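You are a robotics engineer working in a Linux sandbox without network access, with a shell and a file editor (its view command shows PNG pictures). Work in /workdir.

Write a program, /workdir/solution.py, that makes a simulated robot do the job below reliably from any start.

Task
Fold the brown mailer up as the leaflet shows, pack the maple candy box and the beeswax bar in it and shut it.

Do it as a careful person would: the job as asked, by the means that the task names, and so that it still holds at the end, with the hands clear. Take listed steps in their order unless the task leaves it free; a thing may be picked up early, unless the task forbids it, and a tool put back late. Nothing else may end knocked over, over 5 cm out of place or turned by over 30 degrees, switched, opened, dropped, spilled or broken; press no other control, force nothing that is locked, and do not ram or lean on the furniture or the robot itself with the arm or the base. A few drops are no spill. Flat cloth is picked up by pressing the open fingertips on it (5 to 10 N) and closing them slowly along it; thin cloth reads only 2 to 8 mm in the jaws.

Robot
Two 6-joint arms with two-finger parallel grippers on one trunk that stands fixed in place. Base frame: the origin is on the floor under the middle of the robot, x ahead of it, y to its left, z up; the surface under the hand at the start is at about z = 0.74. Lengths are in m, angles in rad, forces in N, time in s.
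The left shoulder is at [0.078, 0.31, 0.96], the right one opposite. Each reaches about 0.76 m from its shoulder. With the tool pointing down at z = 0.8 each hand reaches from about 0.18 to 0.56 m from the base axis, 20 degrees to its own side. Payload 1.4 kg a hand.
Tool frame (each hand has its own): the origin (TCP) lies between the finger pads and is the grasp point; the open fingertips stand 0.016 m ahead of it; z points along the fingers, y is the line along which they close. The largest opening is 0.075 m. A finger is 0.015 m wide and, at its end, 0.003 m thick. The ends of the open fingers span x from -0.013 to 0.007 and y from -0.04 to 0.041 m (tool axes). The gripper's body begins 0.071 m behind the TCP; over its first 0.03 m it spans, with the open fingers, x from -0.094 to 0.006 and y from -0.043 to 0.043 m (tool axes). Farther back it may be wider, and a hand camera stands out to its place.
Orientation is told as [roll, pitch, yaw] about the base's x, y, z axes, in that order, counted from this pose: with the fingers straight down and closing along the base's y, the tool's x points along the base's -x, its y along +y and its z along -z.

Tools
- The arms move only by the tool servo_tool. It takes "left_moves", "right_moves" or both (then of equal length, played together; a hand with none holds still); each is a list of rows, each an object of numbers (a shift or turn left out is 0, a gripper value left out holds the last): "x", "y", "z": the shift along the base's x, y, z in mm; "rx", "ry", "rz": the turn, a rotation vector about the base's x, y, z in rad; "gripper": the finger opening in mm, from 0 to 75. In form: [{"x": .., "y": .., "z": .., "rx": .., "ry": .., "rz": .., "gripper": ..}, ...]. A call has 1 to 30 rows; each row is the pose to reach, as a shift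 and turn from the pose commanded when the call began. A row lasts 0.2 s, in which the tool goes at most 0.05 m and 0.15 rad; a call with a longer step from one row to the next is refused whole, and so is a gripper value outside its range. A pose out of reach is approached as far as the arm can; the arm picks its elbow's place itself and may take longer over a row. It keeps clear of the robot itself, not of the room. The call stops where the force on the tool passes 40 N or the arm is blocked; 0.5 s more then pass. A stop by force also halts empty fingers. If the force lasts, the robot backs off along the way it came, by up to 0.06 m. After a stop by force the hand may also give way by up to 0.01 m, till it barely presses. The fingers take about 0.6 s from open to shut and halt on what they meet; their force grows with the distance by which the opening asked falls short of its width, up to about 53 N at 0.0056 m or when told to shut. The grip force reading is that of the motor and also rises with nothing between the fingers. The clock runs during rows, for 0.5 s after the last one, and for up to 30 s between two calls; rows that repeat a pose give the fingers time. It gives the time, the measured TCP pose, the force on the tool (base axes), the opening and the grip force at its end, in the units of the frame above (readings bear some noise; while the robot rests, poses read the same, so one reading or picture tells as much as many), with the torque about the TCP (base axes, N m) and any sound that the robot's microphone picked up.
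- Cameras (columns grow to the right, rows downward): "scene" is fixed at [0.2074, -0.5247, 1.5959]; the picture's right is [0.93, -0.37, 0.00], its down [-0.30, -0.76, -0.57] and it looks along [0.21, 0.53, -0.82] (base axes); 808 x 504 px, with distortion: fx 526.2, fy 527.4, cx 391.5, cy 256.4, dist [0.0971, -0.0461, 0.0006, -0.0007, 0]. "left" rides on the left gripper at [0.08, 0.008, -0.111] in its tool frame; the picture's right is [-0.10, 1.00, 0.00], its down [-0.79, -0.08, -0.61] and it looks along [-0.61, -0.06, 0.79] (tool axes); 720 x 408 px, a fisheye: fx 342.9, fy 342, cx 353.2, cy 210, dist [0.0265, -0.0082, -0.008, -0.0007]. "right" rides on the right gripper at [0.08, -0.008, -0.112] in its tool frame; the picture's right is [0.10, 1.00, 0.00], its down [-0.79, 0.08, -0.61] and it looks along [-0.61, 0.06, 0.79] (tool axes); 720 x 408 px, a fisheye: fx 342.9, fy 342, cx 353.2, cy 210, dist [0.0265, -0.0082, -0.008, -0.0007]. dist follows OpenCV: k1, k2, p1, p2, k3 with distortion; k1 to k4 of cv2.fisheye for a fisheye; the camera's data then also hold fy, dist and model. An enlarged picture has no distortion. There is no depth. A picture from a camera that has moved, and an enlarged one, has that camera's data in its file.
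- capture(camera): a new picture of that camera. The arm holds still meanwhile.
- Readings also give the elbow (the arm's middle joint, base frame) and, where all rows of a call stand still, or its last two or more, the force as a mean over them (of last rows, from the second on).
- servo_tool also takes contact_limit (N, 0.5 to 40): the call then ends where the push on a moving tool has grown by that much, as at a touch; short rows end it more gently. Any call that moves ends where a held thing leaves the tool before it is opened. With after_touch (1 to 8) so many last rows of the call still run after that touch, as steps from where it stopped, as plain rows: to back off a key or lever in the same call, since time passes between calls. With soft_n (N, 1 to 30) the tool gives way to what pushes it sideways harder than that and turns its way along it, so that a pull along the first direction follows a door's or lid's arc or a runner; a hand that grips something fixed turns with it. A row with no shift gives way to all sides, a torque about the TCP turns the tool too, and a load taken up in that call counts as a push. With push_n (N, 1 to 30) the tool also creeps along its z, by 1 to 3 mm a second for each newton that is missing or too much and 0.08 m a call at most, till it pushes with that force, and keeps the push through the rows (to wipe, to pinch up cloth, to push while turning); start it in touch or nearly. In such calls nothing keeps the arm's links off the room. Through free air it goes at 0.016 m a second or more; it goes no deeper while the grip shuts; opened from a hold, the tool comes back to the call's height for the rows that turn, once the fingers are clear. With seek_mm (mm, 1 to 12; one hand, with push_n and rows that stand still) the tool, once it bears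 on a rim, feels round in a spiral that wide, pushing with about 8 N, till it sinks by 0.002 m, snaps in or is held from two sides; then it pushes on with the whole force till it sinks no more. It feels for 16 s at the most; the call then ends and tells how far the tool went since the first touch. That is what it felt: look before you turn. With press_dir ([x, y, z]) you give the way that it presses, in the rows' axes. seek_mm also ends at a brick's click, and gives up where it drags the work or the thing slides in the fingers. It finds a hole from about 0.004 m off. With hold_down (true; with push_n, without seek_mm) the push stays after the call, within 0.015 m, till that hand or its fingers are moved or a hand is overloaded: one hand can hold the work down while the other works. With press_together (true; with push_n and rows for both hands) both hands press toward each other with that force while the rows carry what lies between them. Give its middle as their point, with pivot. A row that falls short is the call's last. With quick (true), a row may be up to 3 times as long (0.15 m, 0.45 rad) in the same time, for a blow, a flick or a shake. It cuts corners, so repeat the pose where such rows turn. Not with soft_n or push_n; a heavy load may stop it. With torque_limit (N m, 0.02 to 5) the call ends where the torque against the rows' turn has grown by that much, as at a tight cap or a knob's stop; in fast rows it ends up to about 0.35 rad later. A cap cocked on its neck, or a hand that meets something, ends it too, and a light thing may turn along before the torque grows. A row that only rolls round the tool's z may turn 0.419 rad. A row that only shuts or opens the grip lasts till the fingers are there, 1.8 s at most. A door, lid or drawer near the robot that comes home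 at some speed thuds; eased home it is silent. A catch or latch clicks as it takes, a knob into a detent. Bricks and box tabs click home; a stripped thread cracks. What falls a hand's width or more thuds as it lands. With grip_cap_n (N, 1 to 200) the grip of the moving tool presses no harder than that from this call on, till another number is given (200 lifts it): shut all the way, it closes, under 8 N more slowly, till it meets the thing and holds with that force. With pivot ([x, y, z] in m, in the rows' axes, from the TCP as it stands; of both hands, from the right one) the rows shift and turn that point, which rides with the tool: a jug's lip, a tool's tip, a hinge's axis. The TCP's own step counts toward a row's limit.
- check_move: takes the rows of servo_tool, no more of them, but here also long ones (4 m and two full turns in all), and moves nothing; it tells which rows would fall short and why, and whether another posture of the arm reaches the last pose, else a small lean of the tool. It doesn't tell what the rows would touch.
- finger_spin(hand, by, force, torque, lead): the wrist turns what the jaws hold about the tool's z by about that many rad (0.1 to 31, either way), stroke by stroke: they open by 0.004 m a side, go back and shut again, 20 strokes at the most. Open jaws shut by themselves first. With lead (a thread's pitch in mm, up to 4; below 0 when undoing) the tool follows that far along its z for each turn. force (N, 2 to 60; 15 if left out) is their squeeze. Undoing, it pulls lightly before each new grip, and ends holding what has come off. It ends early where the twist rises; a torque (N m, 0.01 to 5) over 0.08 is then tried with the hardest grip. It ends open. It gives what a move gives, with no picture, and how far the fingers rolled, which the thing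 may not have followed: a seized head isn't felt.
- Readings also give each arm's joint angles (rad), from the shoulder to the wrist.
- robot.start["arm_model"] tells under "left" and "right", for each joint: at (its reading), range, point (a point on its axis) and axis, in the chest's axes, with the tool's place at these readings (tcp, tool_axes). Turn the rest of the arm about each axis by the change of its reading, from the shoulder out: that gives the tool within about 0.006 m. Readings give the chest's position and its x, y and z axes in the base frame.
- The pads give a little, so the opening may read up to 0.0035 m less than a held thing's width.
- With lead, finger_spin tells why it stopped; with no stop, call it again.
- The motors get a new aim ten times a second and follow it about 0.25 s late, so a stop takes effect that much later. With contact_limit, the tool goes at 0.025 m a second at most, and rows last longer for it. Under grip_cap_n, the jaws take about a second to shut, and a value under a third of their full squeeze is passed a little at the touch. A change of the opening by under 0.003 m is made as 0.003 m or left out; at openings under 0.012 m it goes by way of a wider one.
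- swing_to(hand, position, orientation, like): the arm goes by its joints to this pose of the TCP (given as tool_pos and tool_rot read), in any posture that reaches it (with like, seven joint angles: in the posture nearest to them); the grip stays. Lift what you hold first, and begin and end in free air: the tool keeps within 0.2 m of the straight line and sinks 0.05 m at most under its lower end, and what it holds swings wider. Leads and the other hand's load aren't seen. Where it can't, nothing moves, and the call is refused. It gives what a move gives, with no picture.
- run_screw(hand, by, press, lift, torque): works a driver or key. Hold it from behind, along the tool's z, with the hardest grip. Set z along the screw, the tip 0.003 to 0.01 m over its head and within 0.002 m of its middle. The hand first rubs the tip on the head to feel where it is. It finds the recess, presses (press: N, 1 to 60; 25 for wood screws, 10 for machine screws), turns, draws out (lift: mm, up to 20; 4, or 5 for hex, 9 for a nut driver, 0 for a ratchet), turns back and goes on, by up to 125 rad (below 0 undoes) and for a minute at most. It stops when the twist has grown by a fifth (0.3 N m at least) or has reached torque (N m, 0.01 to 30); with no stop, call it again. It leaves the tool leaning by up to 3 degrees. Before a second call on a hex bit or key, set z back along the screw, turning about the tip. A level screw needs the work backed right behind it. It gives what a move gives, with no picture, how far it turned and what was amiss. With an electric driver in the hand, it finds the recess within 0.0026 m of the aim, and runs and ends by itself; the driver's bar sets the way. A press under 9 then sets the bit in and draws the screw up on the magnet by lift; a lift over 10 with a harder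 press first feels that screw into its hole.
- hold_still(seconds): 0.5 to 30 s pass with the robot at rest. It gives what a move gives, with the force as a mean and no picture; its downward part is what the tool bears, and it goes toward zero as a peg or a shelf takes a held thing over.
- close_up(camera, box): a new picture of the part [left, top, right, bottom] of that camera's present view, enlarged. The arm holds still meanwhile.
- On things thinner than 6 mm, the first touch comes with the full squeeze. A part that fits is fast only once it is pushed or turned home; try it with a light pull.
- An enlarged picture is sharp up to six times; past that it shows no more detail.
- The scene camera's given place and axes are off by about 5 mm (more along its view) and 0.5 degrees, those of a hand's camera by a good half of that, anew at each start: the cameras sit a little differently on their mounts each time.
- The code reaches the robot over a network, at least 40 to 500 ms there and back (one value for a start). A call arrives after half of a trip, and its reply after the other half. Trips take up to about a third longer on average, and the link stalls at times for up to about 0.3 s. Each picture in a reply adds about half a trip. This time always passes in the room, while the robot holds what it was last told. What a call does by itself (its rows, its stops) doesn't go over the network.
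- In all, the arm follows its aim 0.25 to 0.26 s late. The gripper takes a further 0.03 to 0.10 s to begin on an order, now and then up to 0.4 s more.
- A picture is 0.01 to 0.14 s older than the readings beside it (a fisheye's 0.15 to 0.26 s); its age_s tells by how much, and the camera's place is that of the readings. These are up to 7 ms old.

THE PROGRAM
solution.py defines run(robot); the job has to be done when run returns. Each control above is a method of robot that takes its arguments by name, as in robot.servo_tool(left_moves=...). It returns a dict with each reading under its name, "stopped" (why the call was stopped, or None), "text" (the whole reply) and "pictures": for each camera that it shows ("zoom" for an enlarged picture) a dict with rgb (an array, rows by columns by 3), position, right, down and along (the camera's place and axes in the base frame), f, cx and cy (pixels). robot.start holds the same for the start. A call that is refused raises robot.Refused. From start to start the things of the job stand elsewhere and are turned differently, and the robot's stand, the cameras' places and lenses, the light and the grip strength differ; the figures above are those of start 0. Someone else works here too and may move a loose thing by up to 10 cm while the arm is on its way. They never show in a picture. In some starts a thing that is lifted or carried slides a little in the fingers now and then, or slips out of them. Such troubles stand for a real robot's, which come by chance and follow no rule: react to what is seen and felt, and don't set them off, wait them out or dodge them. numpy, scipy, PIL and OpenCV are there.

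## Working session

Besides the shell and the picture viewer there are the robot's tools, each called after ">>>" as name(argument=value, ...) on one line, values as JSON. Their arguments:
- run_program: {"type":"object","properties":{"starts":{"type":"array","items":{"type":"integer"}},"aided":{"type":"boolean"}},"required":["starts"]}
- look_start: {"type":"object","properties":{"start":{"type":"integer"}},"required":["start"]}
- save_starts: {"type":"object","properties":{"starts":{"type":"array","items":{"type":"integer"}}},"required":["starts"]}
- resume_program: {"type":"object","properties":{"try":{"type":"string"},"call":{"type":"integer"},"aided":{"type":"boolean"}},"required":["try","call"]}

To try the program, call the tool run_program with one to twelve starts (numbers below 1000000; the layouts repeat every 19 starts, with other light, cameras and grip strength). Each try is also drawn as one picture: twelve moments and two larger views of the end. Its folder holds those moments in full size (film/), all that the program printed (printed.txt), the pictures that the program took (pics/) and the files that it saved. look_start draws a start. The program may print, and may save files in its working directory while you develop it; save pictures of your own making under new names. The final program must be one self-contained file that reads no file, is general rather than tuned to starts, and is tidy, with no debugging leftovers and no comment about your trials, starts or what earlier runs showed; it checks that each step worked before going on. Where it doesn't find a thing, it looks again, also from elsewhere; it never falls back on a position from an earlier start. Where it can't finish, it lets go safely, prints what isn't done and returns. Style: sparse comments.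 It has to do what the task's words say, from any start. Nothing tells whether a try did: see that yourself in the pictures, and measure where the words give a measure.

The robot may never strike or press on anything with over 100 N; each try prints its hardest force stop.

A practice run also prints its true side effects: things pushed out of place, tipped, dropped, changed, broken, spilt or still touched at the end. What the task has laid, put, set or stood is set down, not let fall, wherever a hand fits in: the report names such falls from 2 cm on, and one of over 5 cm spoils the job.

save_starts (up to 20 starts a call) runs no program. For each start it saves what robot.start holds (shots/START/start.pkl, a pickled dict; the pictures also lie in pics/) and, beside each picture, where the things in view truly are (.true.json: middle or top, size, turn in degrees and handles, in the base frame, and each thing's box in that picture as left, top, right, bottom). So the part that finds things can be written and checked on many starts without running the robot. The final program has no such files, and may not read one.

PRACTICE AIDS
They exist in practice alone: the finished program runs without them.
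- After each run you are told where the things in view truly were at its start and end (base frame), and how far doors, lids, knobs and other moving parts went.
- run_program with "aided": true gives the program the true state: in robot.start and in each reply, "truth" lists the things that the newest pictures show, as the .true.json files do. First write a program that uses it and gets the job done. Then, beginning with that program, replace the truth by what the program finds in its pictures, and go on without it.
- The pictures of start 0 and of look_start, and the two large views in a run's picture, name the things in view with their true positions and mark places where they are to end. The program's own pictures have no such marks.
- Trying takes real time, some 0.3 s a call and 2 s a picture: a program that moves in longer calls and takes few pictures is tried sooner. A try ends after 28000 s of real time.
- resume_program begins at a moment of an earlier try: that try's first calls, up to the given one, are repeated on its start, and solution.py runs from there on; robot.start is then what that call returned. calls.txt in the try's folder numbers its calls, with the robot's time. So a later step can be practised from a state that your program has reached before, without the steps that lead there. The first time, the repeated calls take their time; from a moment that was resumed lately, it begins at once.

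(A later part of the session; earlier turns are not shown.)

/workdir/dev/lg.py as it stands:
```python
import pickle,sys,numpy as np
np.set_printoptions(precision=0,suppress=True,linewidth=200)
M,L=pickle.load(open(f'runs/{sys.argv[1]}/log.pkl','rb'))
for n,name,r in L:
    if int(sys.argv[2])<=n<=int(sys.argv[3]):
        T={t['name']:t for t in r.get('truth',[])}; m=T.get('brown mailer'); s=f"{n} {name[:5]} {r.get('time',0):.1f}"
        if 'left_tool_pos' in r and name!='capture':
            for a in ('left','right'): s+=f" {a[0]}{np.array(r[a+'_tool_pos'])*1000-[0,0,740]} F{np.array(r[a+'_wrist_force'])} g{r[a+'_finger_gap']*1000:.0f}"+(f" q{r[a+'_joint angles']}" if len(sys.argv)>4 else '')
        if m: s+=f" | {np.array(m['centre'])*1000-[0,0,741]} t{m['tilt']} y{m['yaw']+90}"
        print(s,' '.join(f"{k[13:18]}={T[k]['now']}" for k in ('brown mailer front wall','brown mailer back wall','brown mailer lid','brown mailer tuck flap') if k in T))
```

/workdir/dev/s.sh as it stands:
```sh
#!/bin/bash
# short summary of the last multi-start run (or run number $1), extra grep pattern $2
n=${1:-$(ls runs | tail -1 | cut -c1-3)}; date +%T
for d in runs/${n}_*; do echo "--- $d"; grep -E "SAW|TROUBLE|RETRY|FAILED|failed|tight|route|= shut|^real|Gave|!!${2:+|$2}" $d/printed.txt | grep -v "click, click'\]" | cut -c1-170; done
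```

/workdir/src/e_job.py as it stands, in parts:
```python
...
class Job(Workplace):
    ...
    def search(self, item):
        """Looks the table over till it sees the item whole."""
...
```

>>> run_program(starts=[51,52,54,55,56,57,58,59,60,61], aided=true)

```text
start 51: the program ran to its end; ended at 931 s after 383 calls; force stops 1, the hardest at 40 N; side effects: none; picture: runs/102_start51/film.png
truly, at the start (base frame, m): brown mailer middle [0.307, 0.001, 0.741], turned -107.0 degrees; maple candy box middle [0.47, 0.418, 0.749], turned -167.0 degrees; brown mailer inside top [0.311, 0.0, 0.743], turned -107.0 degrees; beeswax bar middle [0.315, -0.326, 0.748], turned 56.0 degrees; brown mailer left inner wall middle [0.364, 0.182, 0.741], turned to 0.0 degrees (shut 90.0, open 0.0); brown mailer left wall top middle [0.353, 0.149, 0.741], turned to 0.0 degrees (shut 90.0, open 0.0); brown mailer right back ear middle [0.354, -0.128, 0.741], turned to 0.0 degrees (shut 90.0, open 0.0); brown mailer right outer wall middle [0.271, -0.113, 0.741], turned to -0.0 degrees (shut 90.0, open 0.0); brown mailer left outer wall middle [0.343, 0.116, 0.741], turned to -0.0 degrees (shut 90.0, open 0.0); brown mailer right wall top middle [0.26, -0.147, 0.741], turned to 0.0 degrees (shut 90.0, open 0.0); brown mailer back wall middle [0.389, -0.025, 0.741], turned to -0.0 degrees (shut 90.0, open 0.0); brown mailer left front ear middle [0.259, 0.13, 0.741], turned to -0.0 degrees (shut 90.0, open 0.0); brown mailer left back ear middle [0.42, 0.08, 0.741], turned to 0.0 degrees (shut 90.0, open 0.0); brown mailer right inner wall middle [0.25, -0.179, 0.741], turned to 0.0 degrees (shut 90.0, open 0.0); brown mailer right front ear middle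 [0.194, -0.077, 0.741], turned to -0.0 degrees (shut 90.0, open 0.0); brown mailer right lid wing middle [0.439, -0.145, 0.741], turned to 0.0 degrees (shut 90.0, open 0.0)
truly, at the end (base frame, m): brown mailer left wall top middle [0.388, 0.082, 0.804], turned to 94.9 degrees (shut 90.0, open 0.0); brown mailer right wall top middle [0.388, -0.089, 0.804], turned to 93.7 degrees (shut 90.0, open 0.0); brown mailer left outer wall middle [0.388, 0.085, 0.773], turned to 89.6 degrees (shut 90.0, open 0.0); brown mailer right outer wall middle [0.388, -0.092, 0.773], turned to 89.6 degrees (shut 90.0, open 0.0); brown mailer left lid wing middle [0.389, 0.073, 0.779], turned to 91.9 degrees (shut 90.0, open 0.0); brown mailer left inner wall middle [0.388, 0.078, 0.773], turned to 85.4 degrees (shut 90.0, open 0.0); brown mailer right lid wing middle [0.39, -0.08, 0.779], turned to 90.5 degrees (shut 90.0, open 0.0); brown mailer right inner wall middle [0.388, -0.085, 0.773], turned to 85.6 degrees (shut 90.0, open 0.0); brown mailer lid middle [0.388, -0.003, 0.802], turned to 91.3 degrees (shut 90.0, open 0.0); brown mailer back wall middle [0.441, -0.003, 0.773], turned to 91.1 degrees (shut 90.0, open 0.0); brown mailer tuck flap middle [0.337, -0.004, 0.772], turned to 88.3 degrees (shut 90.0, open 0.0); brown mailer front wall middle [0.334, -0.004, 0.773], turned to 89.3 degrees (shut 90.0, open 0.0); leaflet middle [0.691, 0.067, 0.873], turned -90.0 degrees
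truly, parts that move: brown mailer left inner wall turns from 90 (shut) to 0 (open) degrees: 0 at the start, 0 to 110.8 on the way, 85.4 at the end; brown mailer left wall top turns from 90 (shut) to 0 (open) degrees: 0 at the start, -0.3 to 94.9 on the way, 94.9 at the end; brown mailer right back ear turns from 90 (shut) to 0 (open) degrees: 0 at the start, -26.5 to 151.3 on the way, 89.5 at the end; brown mailer right outer wall turns from 90 (shut) to 0 (open) degrees: -0 at the start, -0 to 90.4 on the way, 89.6 at the end; brown mailer left outer wall turns from 90 (shut) to 0 (open) degrees: -0 at the start, -1.7 to 90.5 on the way, 89.6 at the end; brown mailer right wall top turns from 90 (shut) to 0 (open) degrees: 0 at the start, -0.2 to 98.7 on the way, 93.7 at the end; brown mailer back wall turns from 90 (shut) to 0 (open) degrees: -0 at the start, -0 to 109.8 on the way, 91.1 at the end; brown mailer left front ear turns from 90 (shut) to 0 (open) degrees: -0 at the start, -3.3 to 156.7 on the way, 89.5 at the end

start 52: the program ran to its end; ended at 924 s after 376 calls; force stops 0; side effects: none; picture: runs/102_start52/film.png
truly, at the start (base frame, m): brown mailer middle [0.37, -0.143, 0.741], turned -102.0 degrees; maple candy box middle [0.425, 0.321, 0.749], turned 12.0 degrees; brown mailer inside top [0.374, -0.144, 0.743], turned -102.0 degrees; beeswax bar middle [0.567, -0.353, 0.748], turned -33.0 degrees; brown mailer right inner wall middle [0.33, -0.328, 0.741], turned to 0.0 degrees (shut 90.0, open 0.0); brown mailer right wall top middle [0.337, -0.294, 0.741], turned to 0.0 degrees (shut 90.0, open 0.0); brown mailer right outer wall middle [0.345, -0.26, 0.741], turned to -0.0 degrees (shut 90.0, open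 0.0); brown mailer right front ear middle [0.265, -0.231, 0.741], turned to -0.0 degrees (shut 90.0, open 0.0); brown mailer right back ear middle [0.429, -0.267, 0.741], turned to 0.0 degrees (shut 90.0, open 0.0)
truly, at the end (base frame, m): brown mailer left wall top middle [0.388, 0.087, 0.804], turned to 93.1 degrees (shut 90.0, open 0.0); brown mailer right wall top middle [0.384, -0.083, 0.804], turned to 93.3 degrees (shut 90.0, open 0.0); brown mailer left outer wall middle [0.389, 0.091, 0.773], turned to 89.6 degrees (shut 90.0, open 0.0); brown mailer right outer wall middle [0.384, -0.086, 0.773], turned to 89.6 degrees (shut 90.0, open 0.0); brown mailer left lid wing middle [0.389, 0.078, 0.779], turned to 92.9 degrees (shut 90.0, open 0.0); brown mailer left inner wall middle [0.388, 0.084, 0.773], turned to 86.3 degrees (shut 90.0, open 0.0); brown mailer right lid wing middle [0.386, -0.074, 0.779], turned to 93.0 degrees (shut 90.0, open 0.0); brown mailer right inner wall middle [0.385, -0.079, 0.773], turned to 86.1 degrees (shut 90.0, open 0.0); brown mailer lid middle [0.387, 0.002, 0.802], turned to 91.3 degrees (shut 90.0, open 0.0); brown mailer front wall middle [0.332, 0.004, 0.773], turned to 89.2 degrees (shut 90.0, open 0.0); leaflet middle [0.81, -0.08, 0.873], turned -88.0 degrees
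truly, parts that move: brown mailer right inner wall turns from 90 (shut) to 0 (open) degrees: 0 at the start, 0 to 109.6 on the way, 86.1 at the end; brown mailer right wall top turns from 90 (shut) to 0 (open) degrees: 0 at the start, -0.1 to 97.7 on the way, 93.3 at the end; brown mailer right outer wall turns from 90 (shut) to 0 (open) degrees: -0 at the start, -0 to 90.4 on the way, 89.6 at the end; brown mailer right front ear turns from 90 (shut) to 0 (open) degrees: -0 at the start, -12.6 to 157.2 on the way, 89.5 at the end; brown mailer right back ear turns from 90 (shut) to 0 (open) degrees: 0 at the start, -36.1 to 153.2 on the way, 89.5 at the end; brown mailer right lid wing turns from 90 (shut) to 0 (open) degrees: 0 at the start, -24.7 to 156.9 on the way, 93 at the end; brown mailer front wall turns from 90 (shut) to 0 (open) degrees: 0 at the start, 0 to 141 on the way, 89.2 at the end; brown mailer back wall turns from 90 (shut) to 0 (open) degrees: -0 at the start, -0 to 109.7 on the way, 91.2 at the end

start 54: the program ran to its end; ended at 942 s after 382 calls; force stops 0; side effects: none; picture: runs/102_start54/film.png
truly, at the start (base frame, m): brown mailer middle [0.371, 0.026, 0.741], turned -89.0 degrees; maple candy box middle [0.602, 0.358, 0.749], turned 35.0 degrees; brown mailer inside top [0.375, 0.027, 0.743], turned -89.0 degrees; beeswax bar middle [0.559, -0.158, 0.748], turned 157.0 degrees; brown mailer right inner wall middle [0.375, -0.163, 0.741], turned to 0.0 degrees (shut 90.0, open 0.0); brown mailer left inner wall middle [0.367, 0.216, 0.741], turned to 0.0 degrees (shut 90.0, open 0.0); end wall middle [0.415, -0.78, 0.798], turned -90.0 degrees; brown mailer right wall top middle [0.374, -0.128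, 0.741], turned to 0.0 degrees (shut 90.0, open 0.0); brown mailer left wall top middle [0.368, 0.181, 0.741], turned to 0.0 degrees (shut 90.0, open 0.0); brown mailer right front ear middle [0.289, -0.084, 0.741], turned to -0.0 degrees (shut 90.0, open 0.0)
truly, at the end (base frame, m): brown mailer right wall top middle [0.375, -0.09, 0.804], turned to 93.6 degrees (shut 90.0, open 0.0); brown mailer left wall top middle [0.38, 0.08, 0.804], turned to 93.7 degrees (shut 90.0, open 0.0); brown mailer right outer wall middle [0.375, -0.093, 0.773], turned to 89.6 degrees (shut 90.0, open 0.0); brown mailer right lid wing middle [0.377, -0.081, 0.779], turned to 92.8 degrees (shut 90.0, open 0.0); brown mailer right inner wall middle [0.375, -0.086, 0.773], turned to 85.7 degrees (shut 90.0, open 0.0); brown mailer left outer wall middle [0.38, 0.084, 0.773], turned to 89.6 degrees (shut 90.0, open 0.0); brown mailer left lid wing middle [0.381, 0.071, 0.779], turned to 92.2 degrees (shut 90.0, open 0.0); brown mailer left inner wall middle [0.38, 0.076, 0.773], turned to 85.6 degrees (shut 90.0, open 0.0); brown mailer lid middle [0.378, -0.005, 0.802], turned to 91.3 degrees (shut 90.0, open 0.0); brown mailer front wall middle [0.323, -0.003, 0.773], turned to 89.3 degrees (shut 90.0, open 0.0); leaflet middle [0.777, -0.068, 0.873], turned -93.0 degrees
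truly, parts that move: brown mailer right inner wall turns from 90 (shut) to 0 (open) degrees: 0 at the start, 0 to 106.9 on the way, 85.7 at the end; brown mailer left inner wall turns from 90 (shut) to 0 (open) degrees: 0 at the start, 0 to 108.8 on the way, 85.6 at the end; brown mailer right wall top turns from 90 (shut) to 0 (open) degrees: 0 at the start, -0.1 to 99.1 on the way, 93.6 at the end; brown mailer left wall top turns from 90 (shut) to 0 (open) degrees: 0 at the start, -0.6 to 98.6 on the way, 93.7 at the end; brown mailer right front ear turns from 90 (shut) to 0 (open) degrees: -0 at the start, -69.8 to 154.8 on the way, 89.5 at the end; brown mailer left outer wall turns from 90 (shut) to 0 (open) degrees: -0 at the start, -1.4 to 90.4 on the way, 89.6 at the end; brown mailer left front ear turns from 90 (shut) to 0 (open) degrees: -0 at the start, -69.8 to 156.1 on the way, 89.7 at the end; brown mailer left back ear turns from 90 (shut) to 0 (open) degrees: 0 at the start, -30 to 152.1 on the way, 89.5 at the end

start 55: the program ran to its end; ended at 947 s after 390 calls; force stops 0; side effects: none; picture: runs/102_start55/film.png
truly, at the start (base frame, m): brown mailer middle [0.255, 0.002, 0.741], turned -113.0 degrees; maple candy box middle [0.313, 0.281, 0.749], turned 131.0 degrees; brown mailer inside top [0.259, 0.001, 0.743], turned -113.0 degrees; beeswax bar middle [0.41, -0.349, 0.748], turned -18.0 degrees; brown mailer left wall top middle [0.315, 0.145, 0.741], turned to 0.0 degrees (shut 90.0, open 0.0); brown mailer left outer wall middle [0.301, 0.113, 0.741], turned to -0.0 degrees (shut 90.0, open 0.0); brown mailer left inner wall middle [0.328, 0.177, 0.741], turned to 0.0 degrees (shut 90.0, open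 0.0); brown mailer left front ear middle [0.219, 0.135, 0.741], turned to -0.0 degrees (shut 90.0, open 0.0); brown mailer left back ear middle [0.374, 0.07, 0.741], turned to 0.0 degrees (shut 90.0, open 0.0); brown mailer front wall middle [0.176, 0.035, 0.741], turned to 0.0 degrees (shut 90.0, open 0.0); brown mailer back wall middle [0.334, -0.031, 0.741], turned to -0.0 degrees (shut 90.0, open 0.0); brown mailer left lid wing middle [0.45, 0.03, 0.741], turned to 0.0 degrees (shut 90.0, open 0.0); brown mailer lid middle [0.411, -0.063, 0.741], turned to -0.0 degrees (shut 90.0, open 0.0); brown mailer right outer wall middle [0.209, -0.108, 0.741], turned to -0.0 degrees (shut 90.0, open 0.0); brown mailer right front ear middle [0.135, -0.066, 0.741], turned to -0.0 degrees (shut 90.0, open 0.0); brown mailer right back ear middle [0.291, -0.13, 0.741], turned to 0.0 degrees (shut 90.0, open 0.0)
truly, at the end (base frame, m): brown mailer left wall top middle [0.386, 0.086, 0.804], turned to 92.9 degrees (shut 90.0, open 0.0); brown mailer right wall top middle [0.379, -0.084, 0.804], turned to 93.8 degrees (shut 90.0, open 0.0); brown mailer left outer wall middle [0.386, 0.089, 0.773], turned to 89.6 degrees (shut 90.0, open 0.0); brown mailer right outer wall middle [0.378, -0.088, 0.773], turned to 89.6 degrees (shut 90.0, open 0.0); brown mailer left inner wall middle [0.386, 0.082, 0.773], turned to 86.4 degrees (shut 90.0, open 0.0); brown mailer right lid wing middle [0.38, -0.075, 0.779], turned to 92.2 degrees (shut 90.0, open 0.0); brown mailer right inner wall middle [0.379, -0.081, 0.773], turned to 85.5 degrees (shut 90.0, open 0.0); brown mailer lid middle [0.383, 0.001, 0.802], turned to 91.3 degrees (shut 90.0, open 0.0); brown mailer back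 wall middle [0.436, -0.002, 0.773], turned to 91.1 degrees (shut 90.0, open 0.0); brown mailer front wall middle [0.328, 0.003, 0.773], turned to 89.2 degrees (shut 90.0, open 0.0); leaflet middle [0.687, -0.059, 0.873], turned -91.0 degrees
truly, parts that move: brown mailer left wall top turns from 90 (shut) to 0 (open) degrees: 0 at the start, -0.3 to 94.9 on the way, 92.9 at the end; brown mailer left outer wall turns from 90 (shut) to 0 (open) degrees: -0 at the start, -1.4 to 90.5 on the way, 89.6 at the end; brown mailer left inner wall turns from 90 (shut) to 0 (open) degrees: 0 at the start, 0 to 109.1 on the way, 86.4 at the end; brown mailer left front ear turns from 90 (shut) to 0 (open) degrees: -0 at the start, -16.9 to 160 on the way, 89.8 at the end; brown mailer left back ear turns from 90 (shut) to 0 (open) degrees: 0 at the start, -23.8 to 154.1 on the way, 89.5 at the end; brown mailer front wall turns from 90 (shut) to 0 (open) degrees: 0 at the start, 0 to 142.5 on the way, 89.2 at the end; brown mailer back wall turns from 90 (shut) to 0 (open) degrees: -0 at the start, -0 to 110.6 on the way, 91.1 at the end; brown mailer left lid wing turns from 90 (shut) to 0 (open) degrees: 0 at the start, -1.4 to 155.4 on the way, 91.9 at the end

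start 56: the program ran to its end; ended at 960 s after 390 calls; force stops 0; side effects: none; picture: runs/102_start56/film.png
truly, at the start (base frame, m): brown mailer middle [0.243, -0.047, 0.741], turned -120.0 degrees; maple candy box middle [0.542, 0.247, 0.749], turned -99.0 degrees; brown mailer inside top [0.247, -0.049, 0.743], turned -120.0 degrees; beeswax bar middle [0.473, -0.316, 0.748], turned -106.0 degrees; brown mailer right lid wing middle [0.341, -0.218, 0.741], turned to 0.0 degrees (shut 90.0, open 0.0); brown mailer right inner wall middle [0.15, -0.211, 0.741], turned to 0.0 degrees (shut 90.0, open 0.0); brown mailer left inner wall middle [0.337, 0.117, 0.741], turned to 0.0 degrees (shut 90.0, open 0.0); brown mailer right back ear middle [0.263, -0.183, 0.741], turned to 0.0 degrees (shut 90.0, open 0.0); brown mailer right wall top middle [0.167, -0.182, 0.741], turned to 0.0 degrees (shut 90.0, open 0.0); end wall middle [0.315, -0.83, 0.798], turned -90.0 degrees; brown mailer left wall top middle [0.32, 0.088, 0.741], turned to 0.0 degrees (shut 90.0, open 0.0); brown mailer left front ear middle [0.224, 0.089, 0.741], turned to -0.0 degrees (shut 90.0, open 0.0); brown mailer right outer wall middle [0.184, -0.151, 0.741], turned to -0.0 degrees (shut 90.0, open 0.0); comb frame middle [0.315, -0.87, 0.792], turned -90.0 degrees; brown mailer left outer wall middle [0.303, 0.057, 0.741], turned to -0.0 degrees (shut 90.0, open 0.0)
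truly, at the end (base frame, m): brown mailer middle [0.4, -0.007, 0.742], turned -91.0 degrees; brown mailer right wall top middle [0.398, -0.092, 0.804], turned to 93.7 degrees (shut 90.0, open 0.0); brown mailer left wall top middle [0.402, 0.079, 0.804], turned to 94.8 degrees (shut 90.0, open 0.0); brown mailer right outer wall middle [0.398, -0.095, 0.773], turned to 89.6 degrees (shut 90.0, open 0.0); brown mailer left outer wall middle [0.402, 0.082, 0.773], turned to 89.6 degrees (shut 90.0, open 0.0); brown mailer right inner wall middle [0.398, -0.088, 0.773], turned to 85.6 degrees (shut 90.0, open 0.0); brown mailer right lid wing middle [0.399, -0.081, 0.779], turned to 95.6 degrees (shut 90.0, open 0.0); brown mailer left lid wing middle [0.403, 0.07, 0.779], turned to 91.7 degrees (shut 90.0, open 0.0); brown mailer left inner wall middle [0.402, 0.075, 0.773], turned to 85.3 degrees (shut 90.0, open 0.0); brown mailer lid middle [0.4, -0.007, 0.802], turned to 91.4 degrees (shut 90.0, open 0.0); brown mailer back wall middle [0.453, -0.008, 0.773], turned to 91.1 degrees (shut 90.0, open 0.0); brown mailer tuck flap middle [0.348, -0.005, 0.772], turned to 88.2 degrees (shut 90.0, open 0.0); brown mailer front wall middle [0.345, -0.005, 0.773], turned to 89.3 degrees (shut 90.0, open 0.0); leaflet middle [0.692, -0.053, 0.873], turned -93.0 degrees
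truly, parts that move: brown mailer right lid wing turns from 90 (shut) to 0 (open) degrees: 0 at the start, -25.4 to 160.5 on the way, 95.6 at the end; brown mailer right inner wall turns from 90 (shut) to 0 (open) degrees: 0 at the start, 0 to 107.2 on the way, 85.6 at the end; brown mailer left inner wall turns from 90 (shut) to 0 (open) degrees: 0 at the start, 0 to 110.8 on the way, 85.3 at the end; brown mailer right back ear turns from 90 (shut) to 0 (open) degrees: 0 at the start, -23.5 to 153.5 on the way, 89.5 at the end; brown mailer right wall top turns from 90 (shut) to 0 (open) degrees: 0 at the start, -0.1 to 98.3 on the way, 93.7 at the end; brown mailer left wall top turns from 90 (shut) to 0 (open) degrees: 0 at the start, -0.3 to 94.9 on the way, 94.8 at the end; brown mailer left front ear turns from 90 (shut) to 0 (open) degrees: -0 at the start, -22.9 to 157.3 on the way, 89.5 at the end; brown mailer right outer wall turns from 90 (shut) to 0 (open) degrees: -0 at the start, -0 to 90.4 on the way, 89.6 at the end

start 57: the program ran to its end; ended at 925 s after 380 calls; force stops 1, the hardest at 49 N; side effects: none; picture: runs/102_start57/film.png
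truly, at the start (base frame, m): brown mailer middle [0.299, -0.036, 0.741], turned -99.0 degrees; maple candy box middle [0.567, 0.174, 0.749], turned 167.0 degrees; brown mailer inside top [0.303, -0.036, 0.743], turned -99.0 degrees; beeswax bar middle [0.351, -0.324, 0.748], turned -42.0 degrees; brown mailer right wall top middle [0.276, -0.189, 0.741], turned to 0.0 degrees (shut 90.0, open 0.0); brown mailer right outer wall middle [0.281, -0.154, 0.741], turned to -0.0 degrees (shut 90.0, open 0.0); brown mailer right inner wall middle [0.271, -0.223, 0.741], turned to 0.0 degrees (shut 90.0, open 0.0); brown mailer right back ear middle [0.366, -0.156, 0.741], turned to 0.0 degrees (shut 90.0, open 0.0); brown mailer right front ear middle [0.2, -0.131, 0.741], turned to -0.0 degrees (shut 90.0, open 0.0); brown mailer back wall middle [0.384, -0.049, 0.741], turned to -0.0 degrees (shut 90.0, open 0.0); brown mailer right lid wing middle [0.452, -0.16, 0.741], turned to 0.0 degrees (shut 90.0, open 0.0); brown mailer front wall middle [0.215, -0.023, 0.741], turned to 0.0 degrees (shut 90.0, open 0.0); brown mailer lid middle [0.467, -0.061, 0.741], turned to -0.0 degrees (shut 90.0, open 0.0); brown mailer left inner wall middle [0.328, 0.151, 0.741], turned to 0.0 degrees (shut 90.0, open 0.0); brown mailer left outer wall middle [0.318, 0.083, 0.741], turned to -0.0 degrees (shut 90.0, open 0.0); brown mailer left back ear middle [0.399, 0.059, 0.741], turned to 0.0 degrees (shut 90.0, open 0.0)
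truly, at the end (base frame, m): brown mailer left wall top middle [0.382, 0.083, 0.804], turned to 94.0 degrees (shut 90.0, open 0.0); brown mailer right wall top middle [0.377, -0.087, 0.804], turned to 93.8 degrees (shut 90.0, open 0.0); brown mailer left outer wall middle [0.382, 0.086, 0.773], turned to 89.6 degrees (shut 90.0, open 0.0); brown mailer right outer wall middle [0.377, -0.091, 0.773], turned to 89.6 degrees (shut 90.0, open 0.0); brown mailer left lid wing middle [0.382, 0.074, 0.779], turned to 91.6 degrees (shut 90.0, open 0.0); brown mailer left inner wall middle [0.381, 0.079, 0.773], turned to 85.4 degrees (shut 90.0, open 0.0); brown mailer right lid wing middle [0.378, -0.078, 0.779], turned to 91.7 degrees (shut 90.0, open 0.0); brown mailer right inner wall middle [0.377, -0.083, 0.773], turned to 85.6 degrees (shut 90.0, open 0.0); brown mailer lid middle [0.38, -0.002, 0.802], turned to 91.3 degrees (shut 90.0, open 0.0); brown mailer back wall middle [0.433, -0.003, 0.773], turned to 91.1 degrees (shut 90.0, open 0.0); brown mailer front wall middle [0.325, -0.001, 0.773], turned to 89.3 degrees (shut 90.0, open 0.0); leaflet middle [0.757, 0.045, 0.873], turned -92.0 degrees
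truly, parts that move: brown mailer right wall top turns from 90 (shut) to 0 (open) degrees: 0 at the start, -0.1 to 98.8 on the way, 93.8 at the end; brown mailer right outer wall turns from 90 (shut) to 0 (open) degrees: -0 at the start, -0 to 90.4 on the way, 89.6 at the end; brown mailer right inner wall turns from 90 (shut) to 0 (open) degrees: 0 at the start, 0 to 106.6 on the way, 85.6 at the end; brown mailer right back ear turns from 90 (shut) to 0 (open) degrees: 0 at the start, -26.8 to 153 on the way, 89.5 at the end; brown mailer right front ear turns from 90 (shut) to 0 (open) degrees: -0 at the start, -19.3 to 154.5 on the way, 89.5 at the end; brown mailer back wall turns from 90 (shut) to 0 (open) degrees: -0 at the start, -0 to 108 on the way, 91.1 at the end; brown mailer right lid wing turns from 90 (shut) to 0 (open) degrees: 0 at the start, -25 to 154.8 on the way, 91.7 at the end; brown mailer front wall turns from 90 (shut) to 0 (open) degrees: 0 at the start, 0 to 143.4 on the way, 89.3 at the end

start 58: the program ran to its end; ended at 972 s after 377 calls; force stops 0; side effects: none; picture: runs/102_start58/film.png
truly, at the start (base frame, m): brown mailer middle [0.337, -0.004, 0.741], turned -107.0 degrees; maple candy box middle [0.325, 0.377, 0.749], turned -147.0 degrees; brown mailer inside top [0.341, -0.005, 0.743], turned -107.0 degrees; beeswax bar middle [0.572, -0.384, 0.748], turned -78.0 degrees; brown mailer left front ear middle [0.288, 0.124, 0.741], turned to -0.0 degrees (shut 90.0, open 0.0); brown mailer front wall middle [0.256, 0.021, 0.741], turned to 0.0 degrees (shut 90.0, open 0.0); brown mailer left outer wall middle [0.372, 0.111, 0.741], turned to -0.0 degrees (shut 90.0, open 0.0); brown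 mailer left wall top middle [0.382, 0.145, 0.741], turned to 0.0 degrees (shut 90.0, open 0.0); brown mailer left inner wall middle [0.391, 0.178, 0.741], turned to 0.0 degrees (shut 90.0, open 0.0); brown mailer left back ear middle [0.449, 0.077, 0.741], turned to 0.0 degrees (shut 90.0, open 0.0); brown mailer right front ear middle [0.226, -0.084, 0.741], turned to -0.0 degrees (shut 90.0, open 0.0); brown mailer back wall middle [0.42, -0.028, 0.741], turned to -0.0 degrees (shut 90.0, open 0.0); brown mailer right outer wall middle [0.303, -0.119, 0.741], turned to -0.0 degrees (shut 90.0, open 0.0); brown mailer right inner wall middle [0.284, -0.185, 0.741], turned to 0.0 degrees (shut 90.0, open 0.0); brown mailer right wall top middle [0.293, -0.152, 0.741], turned to 0.0 degrees (shut 90.0, open 0.0); brown mailer right back ear middle [0.387, -0.132, 0.741], turned to 0.0 degrees (shut 90.0, open 0.0)
truly, at the end (base frame, m): brown mailer right wall top middle [0.389, -0.079, 0.804], turned to 93.7 degrees (shut 90.0, open 0.0); brown mailer left wall top middle [0.392, 0.092, 0.804], turned to 94.9 degrees (shut 90.0, open 0.0); brown mailer right outer wall middle [0.389, -0.082, 0.773], turned to 89.6 degrees (shut 90.0, open 0.0); brown mailer left outer wall middle [0.392, 0.095, 0.773], turned to 89.6 degrees (shut 90.0, open 0.0); brown mailer right lid wing middle [0.39, -0.07, 0.779], turned to 91.4 degrees (shut 90.0, open 0.0); brown mailer right inner wall middle [0.389, -0.075, 0.773], turned to 85.6 degrees (shut 90.0, open 0.0); brown mailer left lid wing middle [0.393, 0.082, 0.779], turned to 92.4 degrees (shut 90.0, open 0.0); brown mailer left inner wall middle [0.392, 0.088, 0.773], turned to 85.3 degrees (shut 90.0, open 0.0);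 brown mailer lid middle [0.391, 0.006, 0.802], turned to 91.2 degrees (shut 90.0, open 0.0); brown mailer front wall middle [0.336, 0.007, 0.773], turned to 89.2 degrees (shut 90.0, open 0.0); leaflet middle [0.734, -0.002, 0.873], turned -84.0 degrees
truly, parts that move: brown mailer left front ear turns from 90 (shut) to 0 (open) degrees: -0 at the start, -22.9 to 158.7 on the way, 89.5 at the end; brown mailer front wall turns from 90 (shut) to 0 (open) degrees: 0 at the start, 0 to 144.7 on the way, 89.2 at the end; brown mailer left outer wall turns from 90 (shut) to 0 (open) degrees: -0 at the start, -1 to 90.5 on the way, 89.6 at the end; brown mailer left wall top turns from 90 (shut) to 0 (open) degrees: 0 at the start, -0.2 to 95.1 on the way, 94.9 at the end; brown mailer left inner wall turns from 90 (shut) to 0 (open) degrees: 0 at the start, 0 to 109.9 on the way, 85.3 at the end; brown mailer left back ear turns from 90 (shut) to 0 (open) degrees: 0 at the start, -27.7 to 156.3 on the way, 89.5 at the end; brown mailer right front ear turns from 90 (shut) to 0 (open) degrees: -0 at the start, -22.9 to 154.1 on the way, 89.5 at the end; brown mailer back wall turns from 90 (shut) to 0 (open) degrees: -0 at the start, -0 to 111.4 on the way, 91.2 at the end

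start 59: the program ran to its end; ended at 1032 s after 387 calls; force stops 1, the hardest at 40 N; side effects: none; picture: runs/102_start59/film.png
truly, at the start (base frame, m): brown mailer middle [0.301, -0.056, 0.741], turned -66.0 degrees; maple candy box middle [0.441, 0.218, 0.749], turned 11.0 degrees; brown mailer inside top [0.304, -0.054, 0.743], turned -66.0 degrees; beeswax bar middle [0.406, -0.349, 0.748], turned 169.0 degrees; end wall middle [0.315, -0.88, 0.798], turned -90.0 degrees; brown mailer left inner wall middle [0.225, 0.117, 0.741], turned to 0.0 degrees (shut 90.0, open 0.0); comb frame middle [0.315, -0.92, 0.792], turned -90.0 degrees; brown mailer left wall top middle [0.238, 0.086, 0.741], turned to 0.0 degrees (shut 90.0, open 0.0); brown mailer right inner wall middle [0.377, -0.229, 0.741], turned to 0.0 degrees (shut 90.0, open 0.0); brown mailer left lid wing middle [0.416, 0.104, 0.741], turned to 0.0 degrees (shut 90.0, open 0.0); brown mailer left back ear middle [0.334, 0.077, 0.741], turned to 0.0 degrees (shut 90.0, open 0.0); entrance wall middle [0.315, -0.96, 0.798], turned -90.0 degrees; brown mailer right wall top middle [0.363, -0.198, 0.741], turned to 0.0 degrees (shut 90.0, open 0.0); brown mailer right front ear middle [0.268, -0.189, 0.741], turned to -0.0 degrees (shut 90.0, open 0.0); brown mailer left outer wall middle [0.252, 0.054, 0.741], turned to -0.0 degrees (shut 90.0, open 0.0)
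truly, at the end (base frame, m): brown mailer right wall top middle [0.383, -0.084, 0.804], turned to 93.5 degrees (shut 90.0, open 0.0); brown mailer left wall top middle [0.384, 0.086, 0.804], turned to 93.2 degrees (shut 90.0, open 0.0); brown mailer right outer wall middle [0.383, -0.088, 0.773], turned to 89.6 degrees (shut 90.0, open 0.0); brown mailer left outer wall middle [0.384, 0.089, 0.773], turned to 89.6 degrees (shut 90.0, open 0.0); brown mailer right lid wing middle [0.384, -0.076, 0.779], turned to 91.6 degrees (shut 90.0, open 0.0); brown mailer right inner wall middle [0.383, -0.081, 0.773], turned to 85.8 degrees (shut 90.0, open 0.0); brown mailer left lid wing middle [0.385, 0.076, 0.779], turned to 93.3 degrees (shut 90.0, open 0.0); brown mailer left inner wall middle [0.384, 0.082, 0.773], turned to 86.1 degrees (shut 90.0, open 0.0); brown mailer lid middle [0.384, 0.001, 0.802], turned to 91.2 degrees (shut 90.0, open 0.0); brown mailer back wall middle [0.437, 0.001, 0.773], turned to 91.1 degrees (shut 90.0, open 0.0); brown mailer front wall middle [0.329, 0.001, 0.773], turned to 89.3 degrees (shut 90.0, open 0.0); leaflet middle [0.699, -0.174, 0.873], turned -89.0 degrees
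truly, parts that move: brown mailer left inner wall turns from 90 (shut) to 0 (open) degrees: 0 at the start, 0 to 111 on the way, 86.1 at the end; brown mailer left wall top turns from 90 (shut) to 0 (open) degrees: 0 at the start, -0.4 to 94.9 on the way, 93.2 at the end; brown mailer right inner wall turns from 90 (shut) to 0 (open) degrees: 0 at the start, 0 to 106.7 on the way, 85.8 at the end; brown mailer left lid wing turns from 90 (shut) to 0 (open) degrees: 0 at the start, -5.5 to 158.1 on the way, 93.3 at the end; brown mailer left back ear turns from 90 (shut) to 0 (open) degrees: 0 at the start, -27.2 to 153.2 on the way, 89.5 at the end; brown mailer right wall top turns from 90 (shut) to 0 (open) degrees: 0 at the start, -0.2 to 98.9 on the way, 93.5 at the end; brown mailer right front ear turns from 90 (shut) to 0 (open) degrees: -0 at the start, -22.4 to 155.3 on the way, 89.5 at the end; brown mailer left outer wall turns from 90 (shut) to 0 (open) degrees: -0 at the start, -1.3 to 90.6 on the way, 89.6 at the end

start 60: the program ran to its end; ended at 927 s after 382 calls; force stops 0; side effects: none; picture: runs/102_start60/film.png
truly, at the start (base frame, m): brown mailer middle [0.364, 0.088, 0.741], turned -66.0 degrees; maple candy box middle [0.574, 0.357, 0.749], turned -54.0 degrees; brown mailer inside top [0.367, 0.09, 0.743], turned -66.0 degrees; beeswax bar middle [0.463, -0.2, 0.748], turned -125.0 degrees; end wall middle [0.415, -0.73, 0.798], turned -90.0 degrees; comb frame middle [0.415, -0.77, 0.792], turned -90.0 degrees; brown mailer left inner wall middle [0.286, 0.261, 0.741], turned to 0.0 degrees (shut 90.0, open 0.0); entrance wall middle [0.415, -0.81, 0.798], turned -90.0 degrees; brown mailer left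 wall top middle [0.3, 0.229, 0.741], turned to 0.0 degrees (shut 90.0, open 0.0); comb frame middle [0.415, -0.85, 0.792], turned -90.0 degrees; brown mailer left back ear middle [0.396, 0.222, 0.741], turned to 0.0 degrees (shut 90.0, open 0.0); hive parts stand middle [0.465, -0.83, 0.755], turned -90.0 degrees; notched hive wall middle [0.525, -0.83, 0.798], turned -90.0 degrees; brown mailer left outer wall middle [0.315, 0.198, 0.741], turned to -0.0 degrees (shut 90.0, open 0.0); brown mailer left lid wing middle [0.477, 0.249, 0.741], turned to 0.0 degrees (shut 90.0, open 0.0); brown mailer right inner wall middle [0.442, -0.084, 0.741], turned to 0.0 degrees (shut 90.0, open 0.0)
truly, at the end (base frame, m): brown mailer right wall top middle [0.387, -0.083, 0.804], turned to 93.7 degrees (shut 90.0, open 0.0); brown mailer left wall top middle [0.388, 0.087, 0.804], turned to 93.6 degrees (shut 90.0, open 0.0); brown mailer right outer wall middle [0.387, -0.087, 0.773], turned to 89.6 degrees (shut 90.0, open 0.0); brown mailer right lid wing middle [0.389, -0.074, 0.779], turned to 92.0 degrees (shut 90.0, open 0.0); brown mailer left outer wall middle [0.388, 0.091, 0.773], turned to 89.6 degrees (shut 90.0, open 0.0); brown mailer right inner wall middle [0.387, -0.079, 0.773], turned to 85.7 degrees (shut 90.0, open 0.0); brown mailer left lid wing middle [0.389, 0.078, 0.779], turned to 92.3 degrees (shut 90.0, open 0.0); brown mailer left inner wall middle [0.388, 0.083, 0.773], turned to 85.7 degrees (shut 90.0, open 0.0); brown mailer lid middle [0.388, 0.002, 0.802], turned to 91.4 degrees (shut 90.0, open 0.0); brown mailer back wall middle [0.441, 0.002, 0.773], turned to 91.1 degrees (shut 90.0, open 0.0); brown mailer tuck flap middle [0.336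, 0.002, 0.772], turned to 88.2 degrees (shut 90.0, open 0.0); brown mailer front wall middle [0.333, 0.002, 0.773], turned to 89.3 degrees (shut 90.0, open 0.0); leaflet middle [0.81, 0.082, 0.873], turned -89.0 degrees
truly, parts that move: brown mailer left inner wall turns from 90 (shut) to 0 (open) degrees: 0 at the start, 0 to 110 on the way, 85.7 at the end; brown mailer left wall top turns from 90 (shut) to 0 (open) degrees: 0 at the start, -0.3 to 94.9 on the way, 93.6 at the end; brown mailer left back ear turns from 90 (shut) to 0 (open) degrees: 0 at the start, -21.4 to 153.2 on the way, 89.5 at the end; brown mailer left outer wall turns from 90 (shut) to 0 (open) degrees: -0 at the start, -1.4 to 90.5 on the way, 89.6 at the end; brown mailer left lid wing turns from 90 (shut) to 0 (open) degrees: 0 at the start, -9.2 to 155.9 on the way, 92.3 at the end; brown mailer right inner wall turns from 90 (shut) to 0 (open) degrees: 0 at the start, 0 to 110.1 on the way, 85.7 at the end; brown mailer left front ear turns from 90 (shut) to 0 (open) degrees: -0 at the start, -12.2 to 161.6 on the way, 89.7 at the end; brown mailer back wall turns from 90 (shut) to 0 (open) degrees: -0 at the start, -0 to 110.5 on the way, 91.1 at the end

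start 61: the program ran to its end; ended at 1111 s after 408 calls; force stops 1, the hardest at 40 N; side effects: none; picture: runs/102_start61/film.png
truly, at the start (base frame, m): brown mailer middle [0.419, 0.02, 0.741], turned -72.0 degrees; maple candy box middle [0.542, 0.26, 0.749], turned -105.0 degrees; brown mailer inside top [0.423, 0.021, 0.743], turned -72.0 degrees; beeswax bar middle [0.485, -0.336, 0.748], turned 107.0 degrees; brown mailer left inner wall middle [0.361, 0.2, 0.741], turned to 0.0 degrees (shut 90.0, open 0.0); brown mailer left wall top middle [0.372, 0.167, 0.741], turned to 0.0 degrees (shut 90.0, open 0.0); brown mailer left outer wall middle [0.382, 0.134, 0.741], turned to -0.0 degrees (shut 90.0, open 0.0); brown mailer left back ear middle [0.466, 0.149, 0.741], turned to 0.0 degrees (shut 90.0, open 0.0)
truly, at the end (base frame, m): brown mailer middle [0.396, 0.012, 0.741], turned -89.0 degrees; brown mailer right wall top middle [0.397, -0.073, 0.804], turned to 93.6 degrees (shut 90.0, open 0.0); brown mailer left wall top middle [0.395, 0.097, 0.804], turned to 93.5 degrees (shut 90.0, open 0.0); brown mailer right outer wall middle [0.397, -0.077, 0.773], turned to 89.6 degrees (shut 90.0, open 0.0); brown mailer left outer wall middle [0.395, 0.1, 0.773], turned to 89.6 degrees (shut 90.0, open 0.0); brown mailer right lid wing middle [0.398, -0.065, 0.779], turned to 89.5 degrees (shut 90.0, open 0.0); brown mailer right inner wall middle [0.397, -0.07, 0.773], turned to 85.7 degrees (shut 90.0, open 0.0); brown mailer left lid wing middle [0.397, 0.088, 0.779], turned to 93.1 degrees (shut 90.0, open 0.0); brown mailer left inner wall middle [0.395, 0.093, 0.773], turned to 85.9 degrees (shut 90.0,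 open 0.0); brown mailer lid middle [0.397, 0.012, 0.802], turned to 91.3 degrees (shut 90.0, open 0.0); brown mailer back wall middle [0.45, 0.012, 0.773], turned to 91.1 degrees (shut 90.0, open 0.0); brown mailer front wall middle [0.342, 0.011, 0.773], turned to 89.3 degrees (shut 90.0, open 0.0); leaflet middle [0.811, 0.002, 0.873], turned -90.0 degrees
truly, parts that move: brown mailer left inner wall turns from 90 (shut) to 0 (open) degrees: 0 at the start, 0 to 110.9 on the way, 85.9 at the end; brown mailer left wall top turns from 90 (shut) to 0 (open) degrees: 0 at the start, -0.3 to 94.9 on the way, 93.5 at the end; brown mailer left outer wall turns from 90 (shut) to 0 (open) degrees: -0 at the start, -0.8 to 90.4 on the way, 89.6 at the end; brown mailer left back ear turns from 90 (shut) to 0 (open) degrees: 0 at the start, -6.5 to 149.9 on the way, 89.5 at the end; brown mailer right inner wall turns from 90 (shut) to 0 (open) degrees: 0 at the start, 0 to 108.4 on the way, 85.7 at the end; brown mailer right front ear turns from 90 (shut) to 0 (open) degrees: -0 at the start, -19 to 155.6 on the way, 89.5 at the end; brown mailer left front ear turns from 90 (shut) to 0 (open) degrees: -0 at the start, -19 to 156.7 on the way, 89.5 at the end; brown mailer right wall top turns from 90 (shut) to 0 (open) degrees: 0 at the start, 0 to 98.6 on the way, 93.6 at the end
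```

```bash
cd /workdir && dev/s.sh 102 | grep -v "^real" | cut -c1-200; for d in runs/102_*; do echo "$d $(grep -E 'held  |opened|= wing[LR]' $d/printed.txt | grep -oE '[LR]w=[0-9]{2,3}' | tail -4| tr '\n' ' ')"; sed -n '/= tuck/,$p' $d/printed.txt | grep -E 's [0-9]+ 1[0-9][0-9]' | head -8 | python3 -c "
import sys,re
o=[]
for l in sys.stdin:
    e=[round(float(x)) for x in re.search(r' e\[(.*?)\]',l)[1].split()]; a=re.search(r'lid=(-?\d+)',l); t=re.search(r'tuck=(\d+)',l)
    o.append(f'{a[1] if a else \"-\"}/{t[1] if t else \"-\"}({e[0]},{e[2]})')
print('     ',' '.join(o))"; done
```

```text
01:02:52
--- runs/102_start51
   !! 102 ['stopped in row 14 (right hand): the force on the tool passed its limit at 40 N (the readings are from after the stop); the commanded pose is now the measured 
   TROUBLE stopped in row 14 (right hand): the force on the tool passed its limit at 40 N (the readings are from after the stop); the commanded pose is now the measured o
   RETRY tip_forward 1
383   931s = shut     | 388,-3,1,0d,t0 
--- runs/102_start52
376   923s = shut     | 386,2,0,-1d,t0 
--- runs/102_start54
382   942s = shut     | 378,-5,0,-2d,t0 
--- runs/102_start55
   RETRY lift_wing 1
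390   947s = shut     | 382,1,0,-3d,t0 Lt=93
--- runs/102_start56
   RETRY crease_wing 1
390   960s = shut     | 400,-7,1,-1d,t0 
--- runs/102_start57
   !! 220 ['heard: click, click', 'stopped in row 1 (left hand): the force on the tool passed its limit at 49 N (the readings are from after the stop); the commanded pose
   TROUBLE stopped in row 1 (left hand): the force on the tool passed its limit at 49 N (the readings are from after the stop); the commanded pose is now the measured one
380   925s = shut     | 379,-2,0,-2d,t0 
--- runs/102_start58
377   972s = shut     | 390,6,1,-1d,t0 
--- runs/102_start59
   !! 116 ['stopped in row 18 (right hand): the force on the tool passed its limit at 40 N (the readings are from after the stop); the commanded pose is now the measured 
   TROUBLE stopped in row 18 (right hand): the force on the tool passed its limit at 40 N (the readings are from after the stop); the commanded pose is now the measured o
   RETRY tip_forward 1
387  1031s = shut     | 383,1,0,0d,t0 
--- runs/102_start60
382   927s = shut     | 388,2,0,0d,t0 
--- runs/102_start61
   !! 67 ['stopped in row 25 (right hand): the force on the tool passed its limit at 40 N (the readings are from after the stop); the commanded pose is now the measured o
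   TROUBLE stopped in row 25 (right hand): the force on the tool passed its limit at 40 N (the readings are from after the stop); the commanded pose is now the measured o
   RETRY fold_back 1
   TROUBLE the holding hand slid off
   RETRY shut_lid 1
408  1110s = shut     | 396,12,0,1d,t0 
runs/102_start51 Lw=92 Rw=153 Rw=91 Lw=92 
      3/111(6,8) 22/115(0,1) 29/119(-1,2) 36/126(-2,1) 38/130(0,3) 44/129(3,5) 57/126(0,3) 72/123(-2,-3)
runs/102_start52 Lw=157 Lw=93 Rw=157 Rw=93 
      6/110(2,5) 16/-(2,7) 30/116(-2,4) 35/124(0,3) 39/130(1,4) 45/127(2,5) 58/124(0,4) 72/118(-4,-5)
runs/102_start54 Lw=156 Lw=92 Rw=156 Rw=93 
      5/112(4,6) 19/-(1,6) 30/119(-1,2) 36/126(0,2) 39/130(0,3) 45/127(2,5) 57/125(1,4) 73/120(-2,-4)
runs/102_start55 Lw=155 Lw=92 Rw=156 Rw=92 
      5/112(4,5) 18/110(2,7) 32/115(-3,2) 34/126(2,3) 38/129(2,4) 44/127(4,5) 56/125(2,4) 71/120(-2,-2)
runs/102_start56 Rw=152 Rw=90 Rw=160 Rw=96 
      5/112(4,5) 18/109(1,7) 32/114(-3,1) 36/122(-2,3) -/130(2,5) 43/128(3,7) 58/122(-1,2) 73/118(-6,-4)
runs/102_start57 Lw=155 Lw=92 Rw=155 Rw=92 
      4/112(5,6) 18/110(2,6) 32/116(-2,2) 37/123(-2,2) 40/130(0,3) 45/128(3,6) 58/124(0,3) 73/119(-3,-4)
runs/102_start58 Lw=156 Lw=92 Rw=155 Rw=92 
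      4/112(5,6) 20/-(1,5) 31/116(-2,2) 37/125(-1,2) -/133(3,4) 43/130(4,6) 56/125(1,3) 73/121(-1,-5)
runs/102_start59 Lw=158 Lw=94 Rw=154 Rw=92 
      4/112(3,7) 18/114(2,6) 30/120(0,2) 36/127(0,3) -/132(3,5) 43/-(4,6) 56/127(1,4) 74/122(-3,-4)
runs/102_start60 Lw=156 Lw=92 Rw=155 Rw=92 
      4/110(4,7) 18/112(1,6) 31/117(-2,2) 36/125(-1,3) 38/129(0,4) 44/127(2,6) 57/124(-1,4) 73/118(-5,-4)
runs/102_start61 Lw=158 Lw=93 Rw=151 Rw=90 
      3/113(6,6) 18/112(1,5) 31/117(-2,2) 37/124(-2,3) 40/129(0,4) 45/127(2,5) 59/124(0,2) 73/119(-3,-4)
```

```bash
cd /workdir && grep -B4 -A7 "!! 102" runs/102_start51/printed.txt | grep -v TROUBLE | cut -c1-175; python3 dev/lg.py 102_start51 100 104; echo;  grep -B4 -A7 "!! 116" runs/102_start59/printed.txt | grep -v TROUBLE| cut -c1-175; python3 dev/lg.py 102_start59 114 117; echo; grep -h "s up  " runs/102_*/printed.txt | grep front= | cut -c1-170
```

```text
 86   156s down       r [ 34.2 107.3 122. ] e[5.2 1.1 5.1] F[ 0.4  5.5 16.6] g2 | 305,1,0,-19d,t0 back=110 lid=-19 Rw=-13
 92   174s held       r [  6.1 107.   96.4] e[-1.   1.1  2.5] F[-0.2  0.2  7.6] g2 | 305,2,2,-19d,t1 front=1? back=146? lid=-57 Lbe=-25 Lo=-2 Rbe=-25 Rw=-17
   saw back 1 288 [ 1.1 -0.5  0.1] 
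100   186s = back     | 307,3,0,-19d,t0 back=81? lid=-29 Lbe=-11 Lo=0 Rbe=-11 Rw=-2
   !! 102 ['stopped in row 14 (right hand): the force on the tool passed its limit at 40 N (the readings are from after the stop); the commanded pose is now the measured one']
   saw front 2 248 [ 0.2 -0.   0.5] 
   RETRY tip_forward 1
115   228s moved      | 379,3,1,-6d,t0 back=75
   saw front 3 1392 [0.7 0.8 0.4] 
123   249s moved      | 380,0,1,1d,t0 
   saw front 4 1516 [-0.2  0.2  0.8] 
100 captu 0.0 | [307.   3.   0.] t0 y-19.0 lid=-29.2 tuck =0.0
101 servo 195.0 l[347. 142.  48.] F[0. 0. 1.] g0 r[ 278. -151.   47.] F[ 0. -0.  2.] g0 | [307.   3.   0.] t0 y-19.0 
102 servo 198.5 l[368. 149.  20.] F[1. 0. 0.] g0 r[ 328. -156.   18.] F[ 0. -0.  0.] g0 | [320.   9.   0.] t0 y-21.0 
103 servo 200.3 l[368. 148.  21.] F[ 1.  0. -0.] g12 r[ 324. -156.   18.] F[-0. -2.  5.] g12 | [319.  10.   1.] t0 y-21.0 
104 servo 202.5 l[367. 196.  89.] F[-1. -0. -1.] g12 r[ 324. -156.   18.] F[-0. -2.  5.] g12 | [319.  10.   1.] t0 y-21.0 

 99   216s down       r [ 35.5 105.5 122.9] e[ 6.5 -0.8  5.9] F[ 0.   3.2 15.6] g2 | 303,12,0,-18d,t0 back=109 lid=-17 Rw=-13
106   236s held       r [  6.3 104.5  97.1] e[-0.8 -1.5  3.3] F[-0.7 -0.3  8.1] g2 | 302,13,1,-17d,t0 back=147? lid=-56 Lbe=-26 Rbe=-26 Rw=-16
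   saw back 3 72 [-0.3  0.2  0.4] 
114   251s = back     | 302,11,0,-17d,t0 back=82? lid=-29 Lbe=-11 Rbe=-11 Rw=-2
   !! 116 ['stopped in row 18 (right hand): the force on the tool passed its limit at 40 N (the readings are from after the stop); the commanded pose is now the measured one']
   saw front 4 72 [ 0.8  0.1 -0.4] 
   RETRY tip_forward 1
129   299s moved      | 393,4,1,-1d,t0 back=74?
   saw front 5 136 [0.9 0.7 0.5] 
137   321s take wing  r [104.  100.6 123.9] e[ 3.5 -1.   5.8] F[2.7 0.3 0.5] g2 | 396,11,2,-2d,t1 back=71 lid=-25 Rw=33
139   327s hold       l [-76.7  28.9   6.3] e[ 3.3 -3.1  1.3] F[-0.4  0.5 18.8] g20 | 396,12,1,-1d,t0 lid=-27
114 captu 0.0 | [302.  11.   0.] t0 y-17.0 lid=-29.1 tuck =0.0
115 servo 261.2 l[331. 156.  43.] F[ 1. -0.  2.] g0 r[ 275. -141.   45.] F[ 1. -0.  1.] g0 | [302.  11.   0.] t0 y-17.0 
116 servo 265.6 l[363. 158.  17.] F[1. 1. 2.] g0 r[ 367. -152.   16.] F[ 0. -0.  0.] g0 | [335.  11.   0.] t0 y-13.0 back =78.0
117 servo 267.5 l[362. 158.  17.] F[ 2. -0.  1.] g12 r[ 368. -152.   16.] F[ 2. -0. -1.] g12 | [335.  10.   0.] t0 y-13.0 back =78.0

135   283s up         r [-44.5  98.4 211.4] e[ 3.2 -3.1  4.6] F[ 3.1 -1.5 -1.3] g2 | 359,9,47,0d,t58 front=58 back=66 lid=-42
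130   282s up         r [-45.2  97.  210.5] e[ 0.8 -4.6  3.6] F[ 2.5 -1.6 -1.1] g2 | 371,16,48,-4d,t60 front=60 back=63 lid=-43
136   301s up         r [-45.8  99.3 210.4] e[ 2.3 -2.3  3.7] F[ 3.3 -1.2 -0.7] g2 | 362,6,47,-1d,t58 front=58 back=65 lid=-41
144   312s up         r [-41.7 105.4 207.9] e[6.4 3.9 1.2] F[ 2.9  1.  -1. ] g2 | 359,3,45,-1d,t55 front=55 back=66 lid=-40 Lo=2
128   278s up         r [-45.7 106.4 204.9] e[ 5.7  4.8 -1.3] F[ 3.7  1.5 -1.1] g2 | 372,-6,44,-3d,t51 front=50 back=70 lid=-38 Lo=2 Rw=33
120   253s up         r [-48.1  96.5 208.5] e[ 1.4 -5.1  2. ] F[ 2.8 -2.  -1. ] g2 | 368,13,48,-4d,t61 front=61 back=63 lid=-41
131   298s up         r [-44.9  99.3 210.2] e[ 3.2 -2.3  3.5] F[ 3.6 -2.5 -0.8] g2 | 370,17,47,-2d,t58 front=58 back=65 lid=-41
141   335s up         r [-44.6  99.4 211.8] e[ 3.7 -2.2  5.2] F[ 3.6 -1.3 -1.9] g2 | 371,12,46,-2d,t58 front=57 back=67 lid=-42 Lo=2
136   295s up         r [-44.5 102.5 208. ] e[5.8 0.9 1.6] F[ 3.1  0.8 -1.5] g2 | 366,2,46,-1d,t55 front=55 back=66 lid=-39 Lo=2
149   379s up         r [-47.1 107.1 203.9] e[ 4.5  5.5 -2.2] F[ 2.7  1.4 -1.6] g2 | 382,9,44,-7d,t52 front=51 back=68 lid=-36 Lo=2 Rw=30
```

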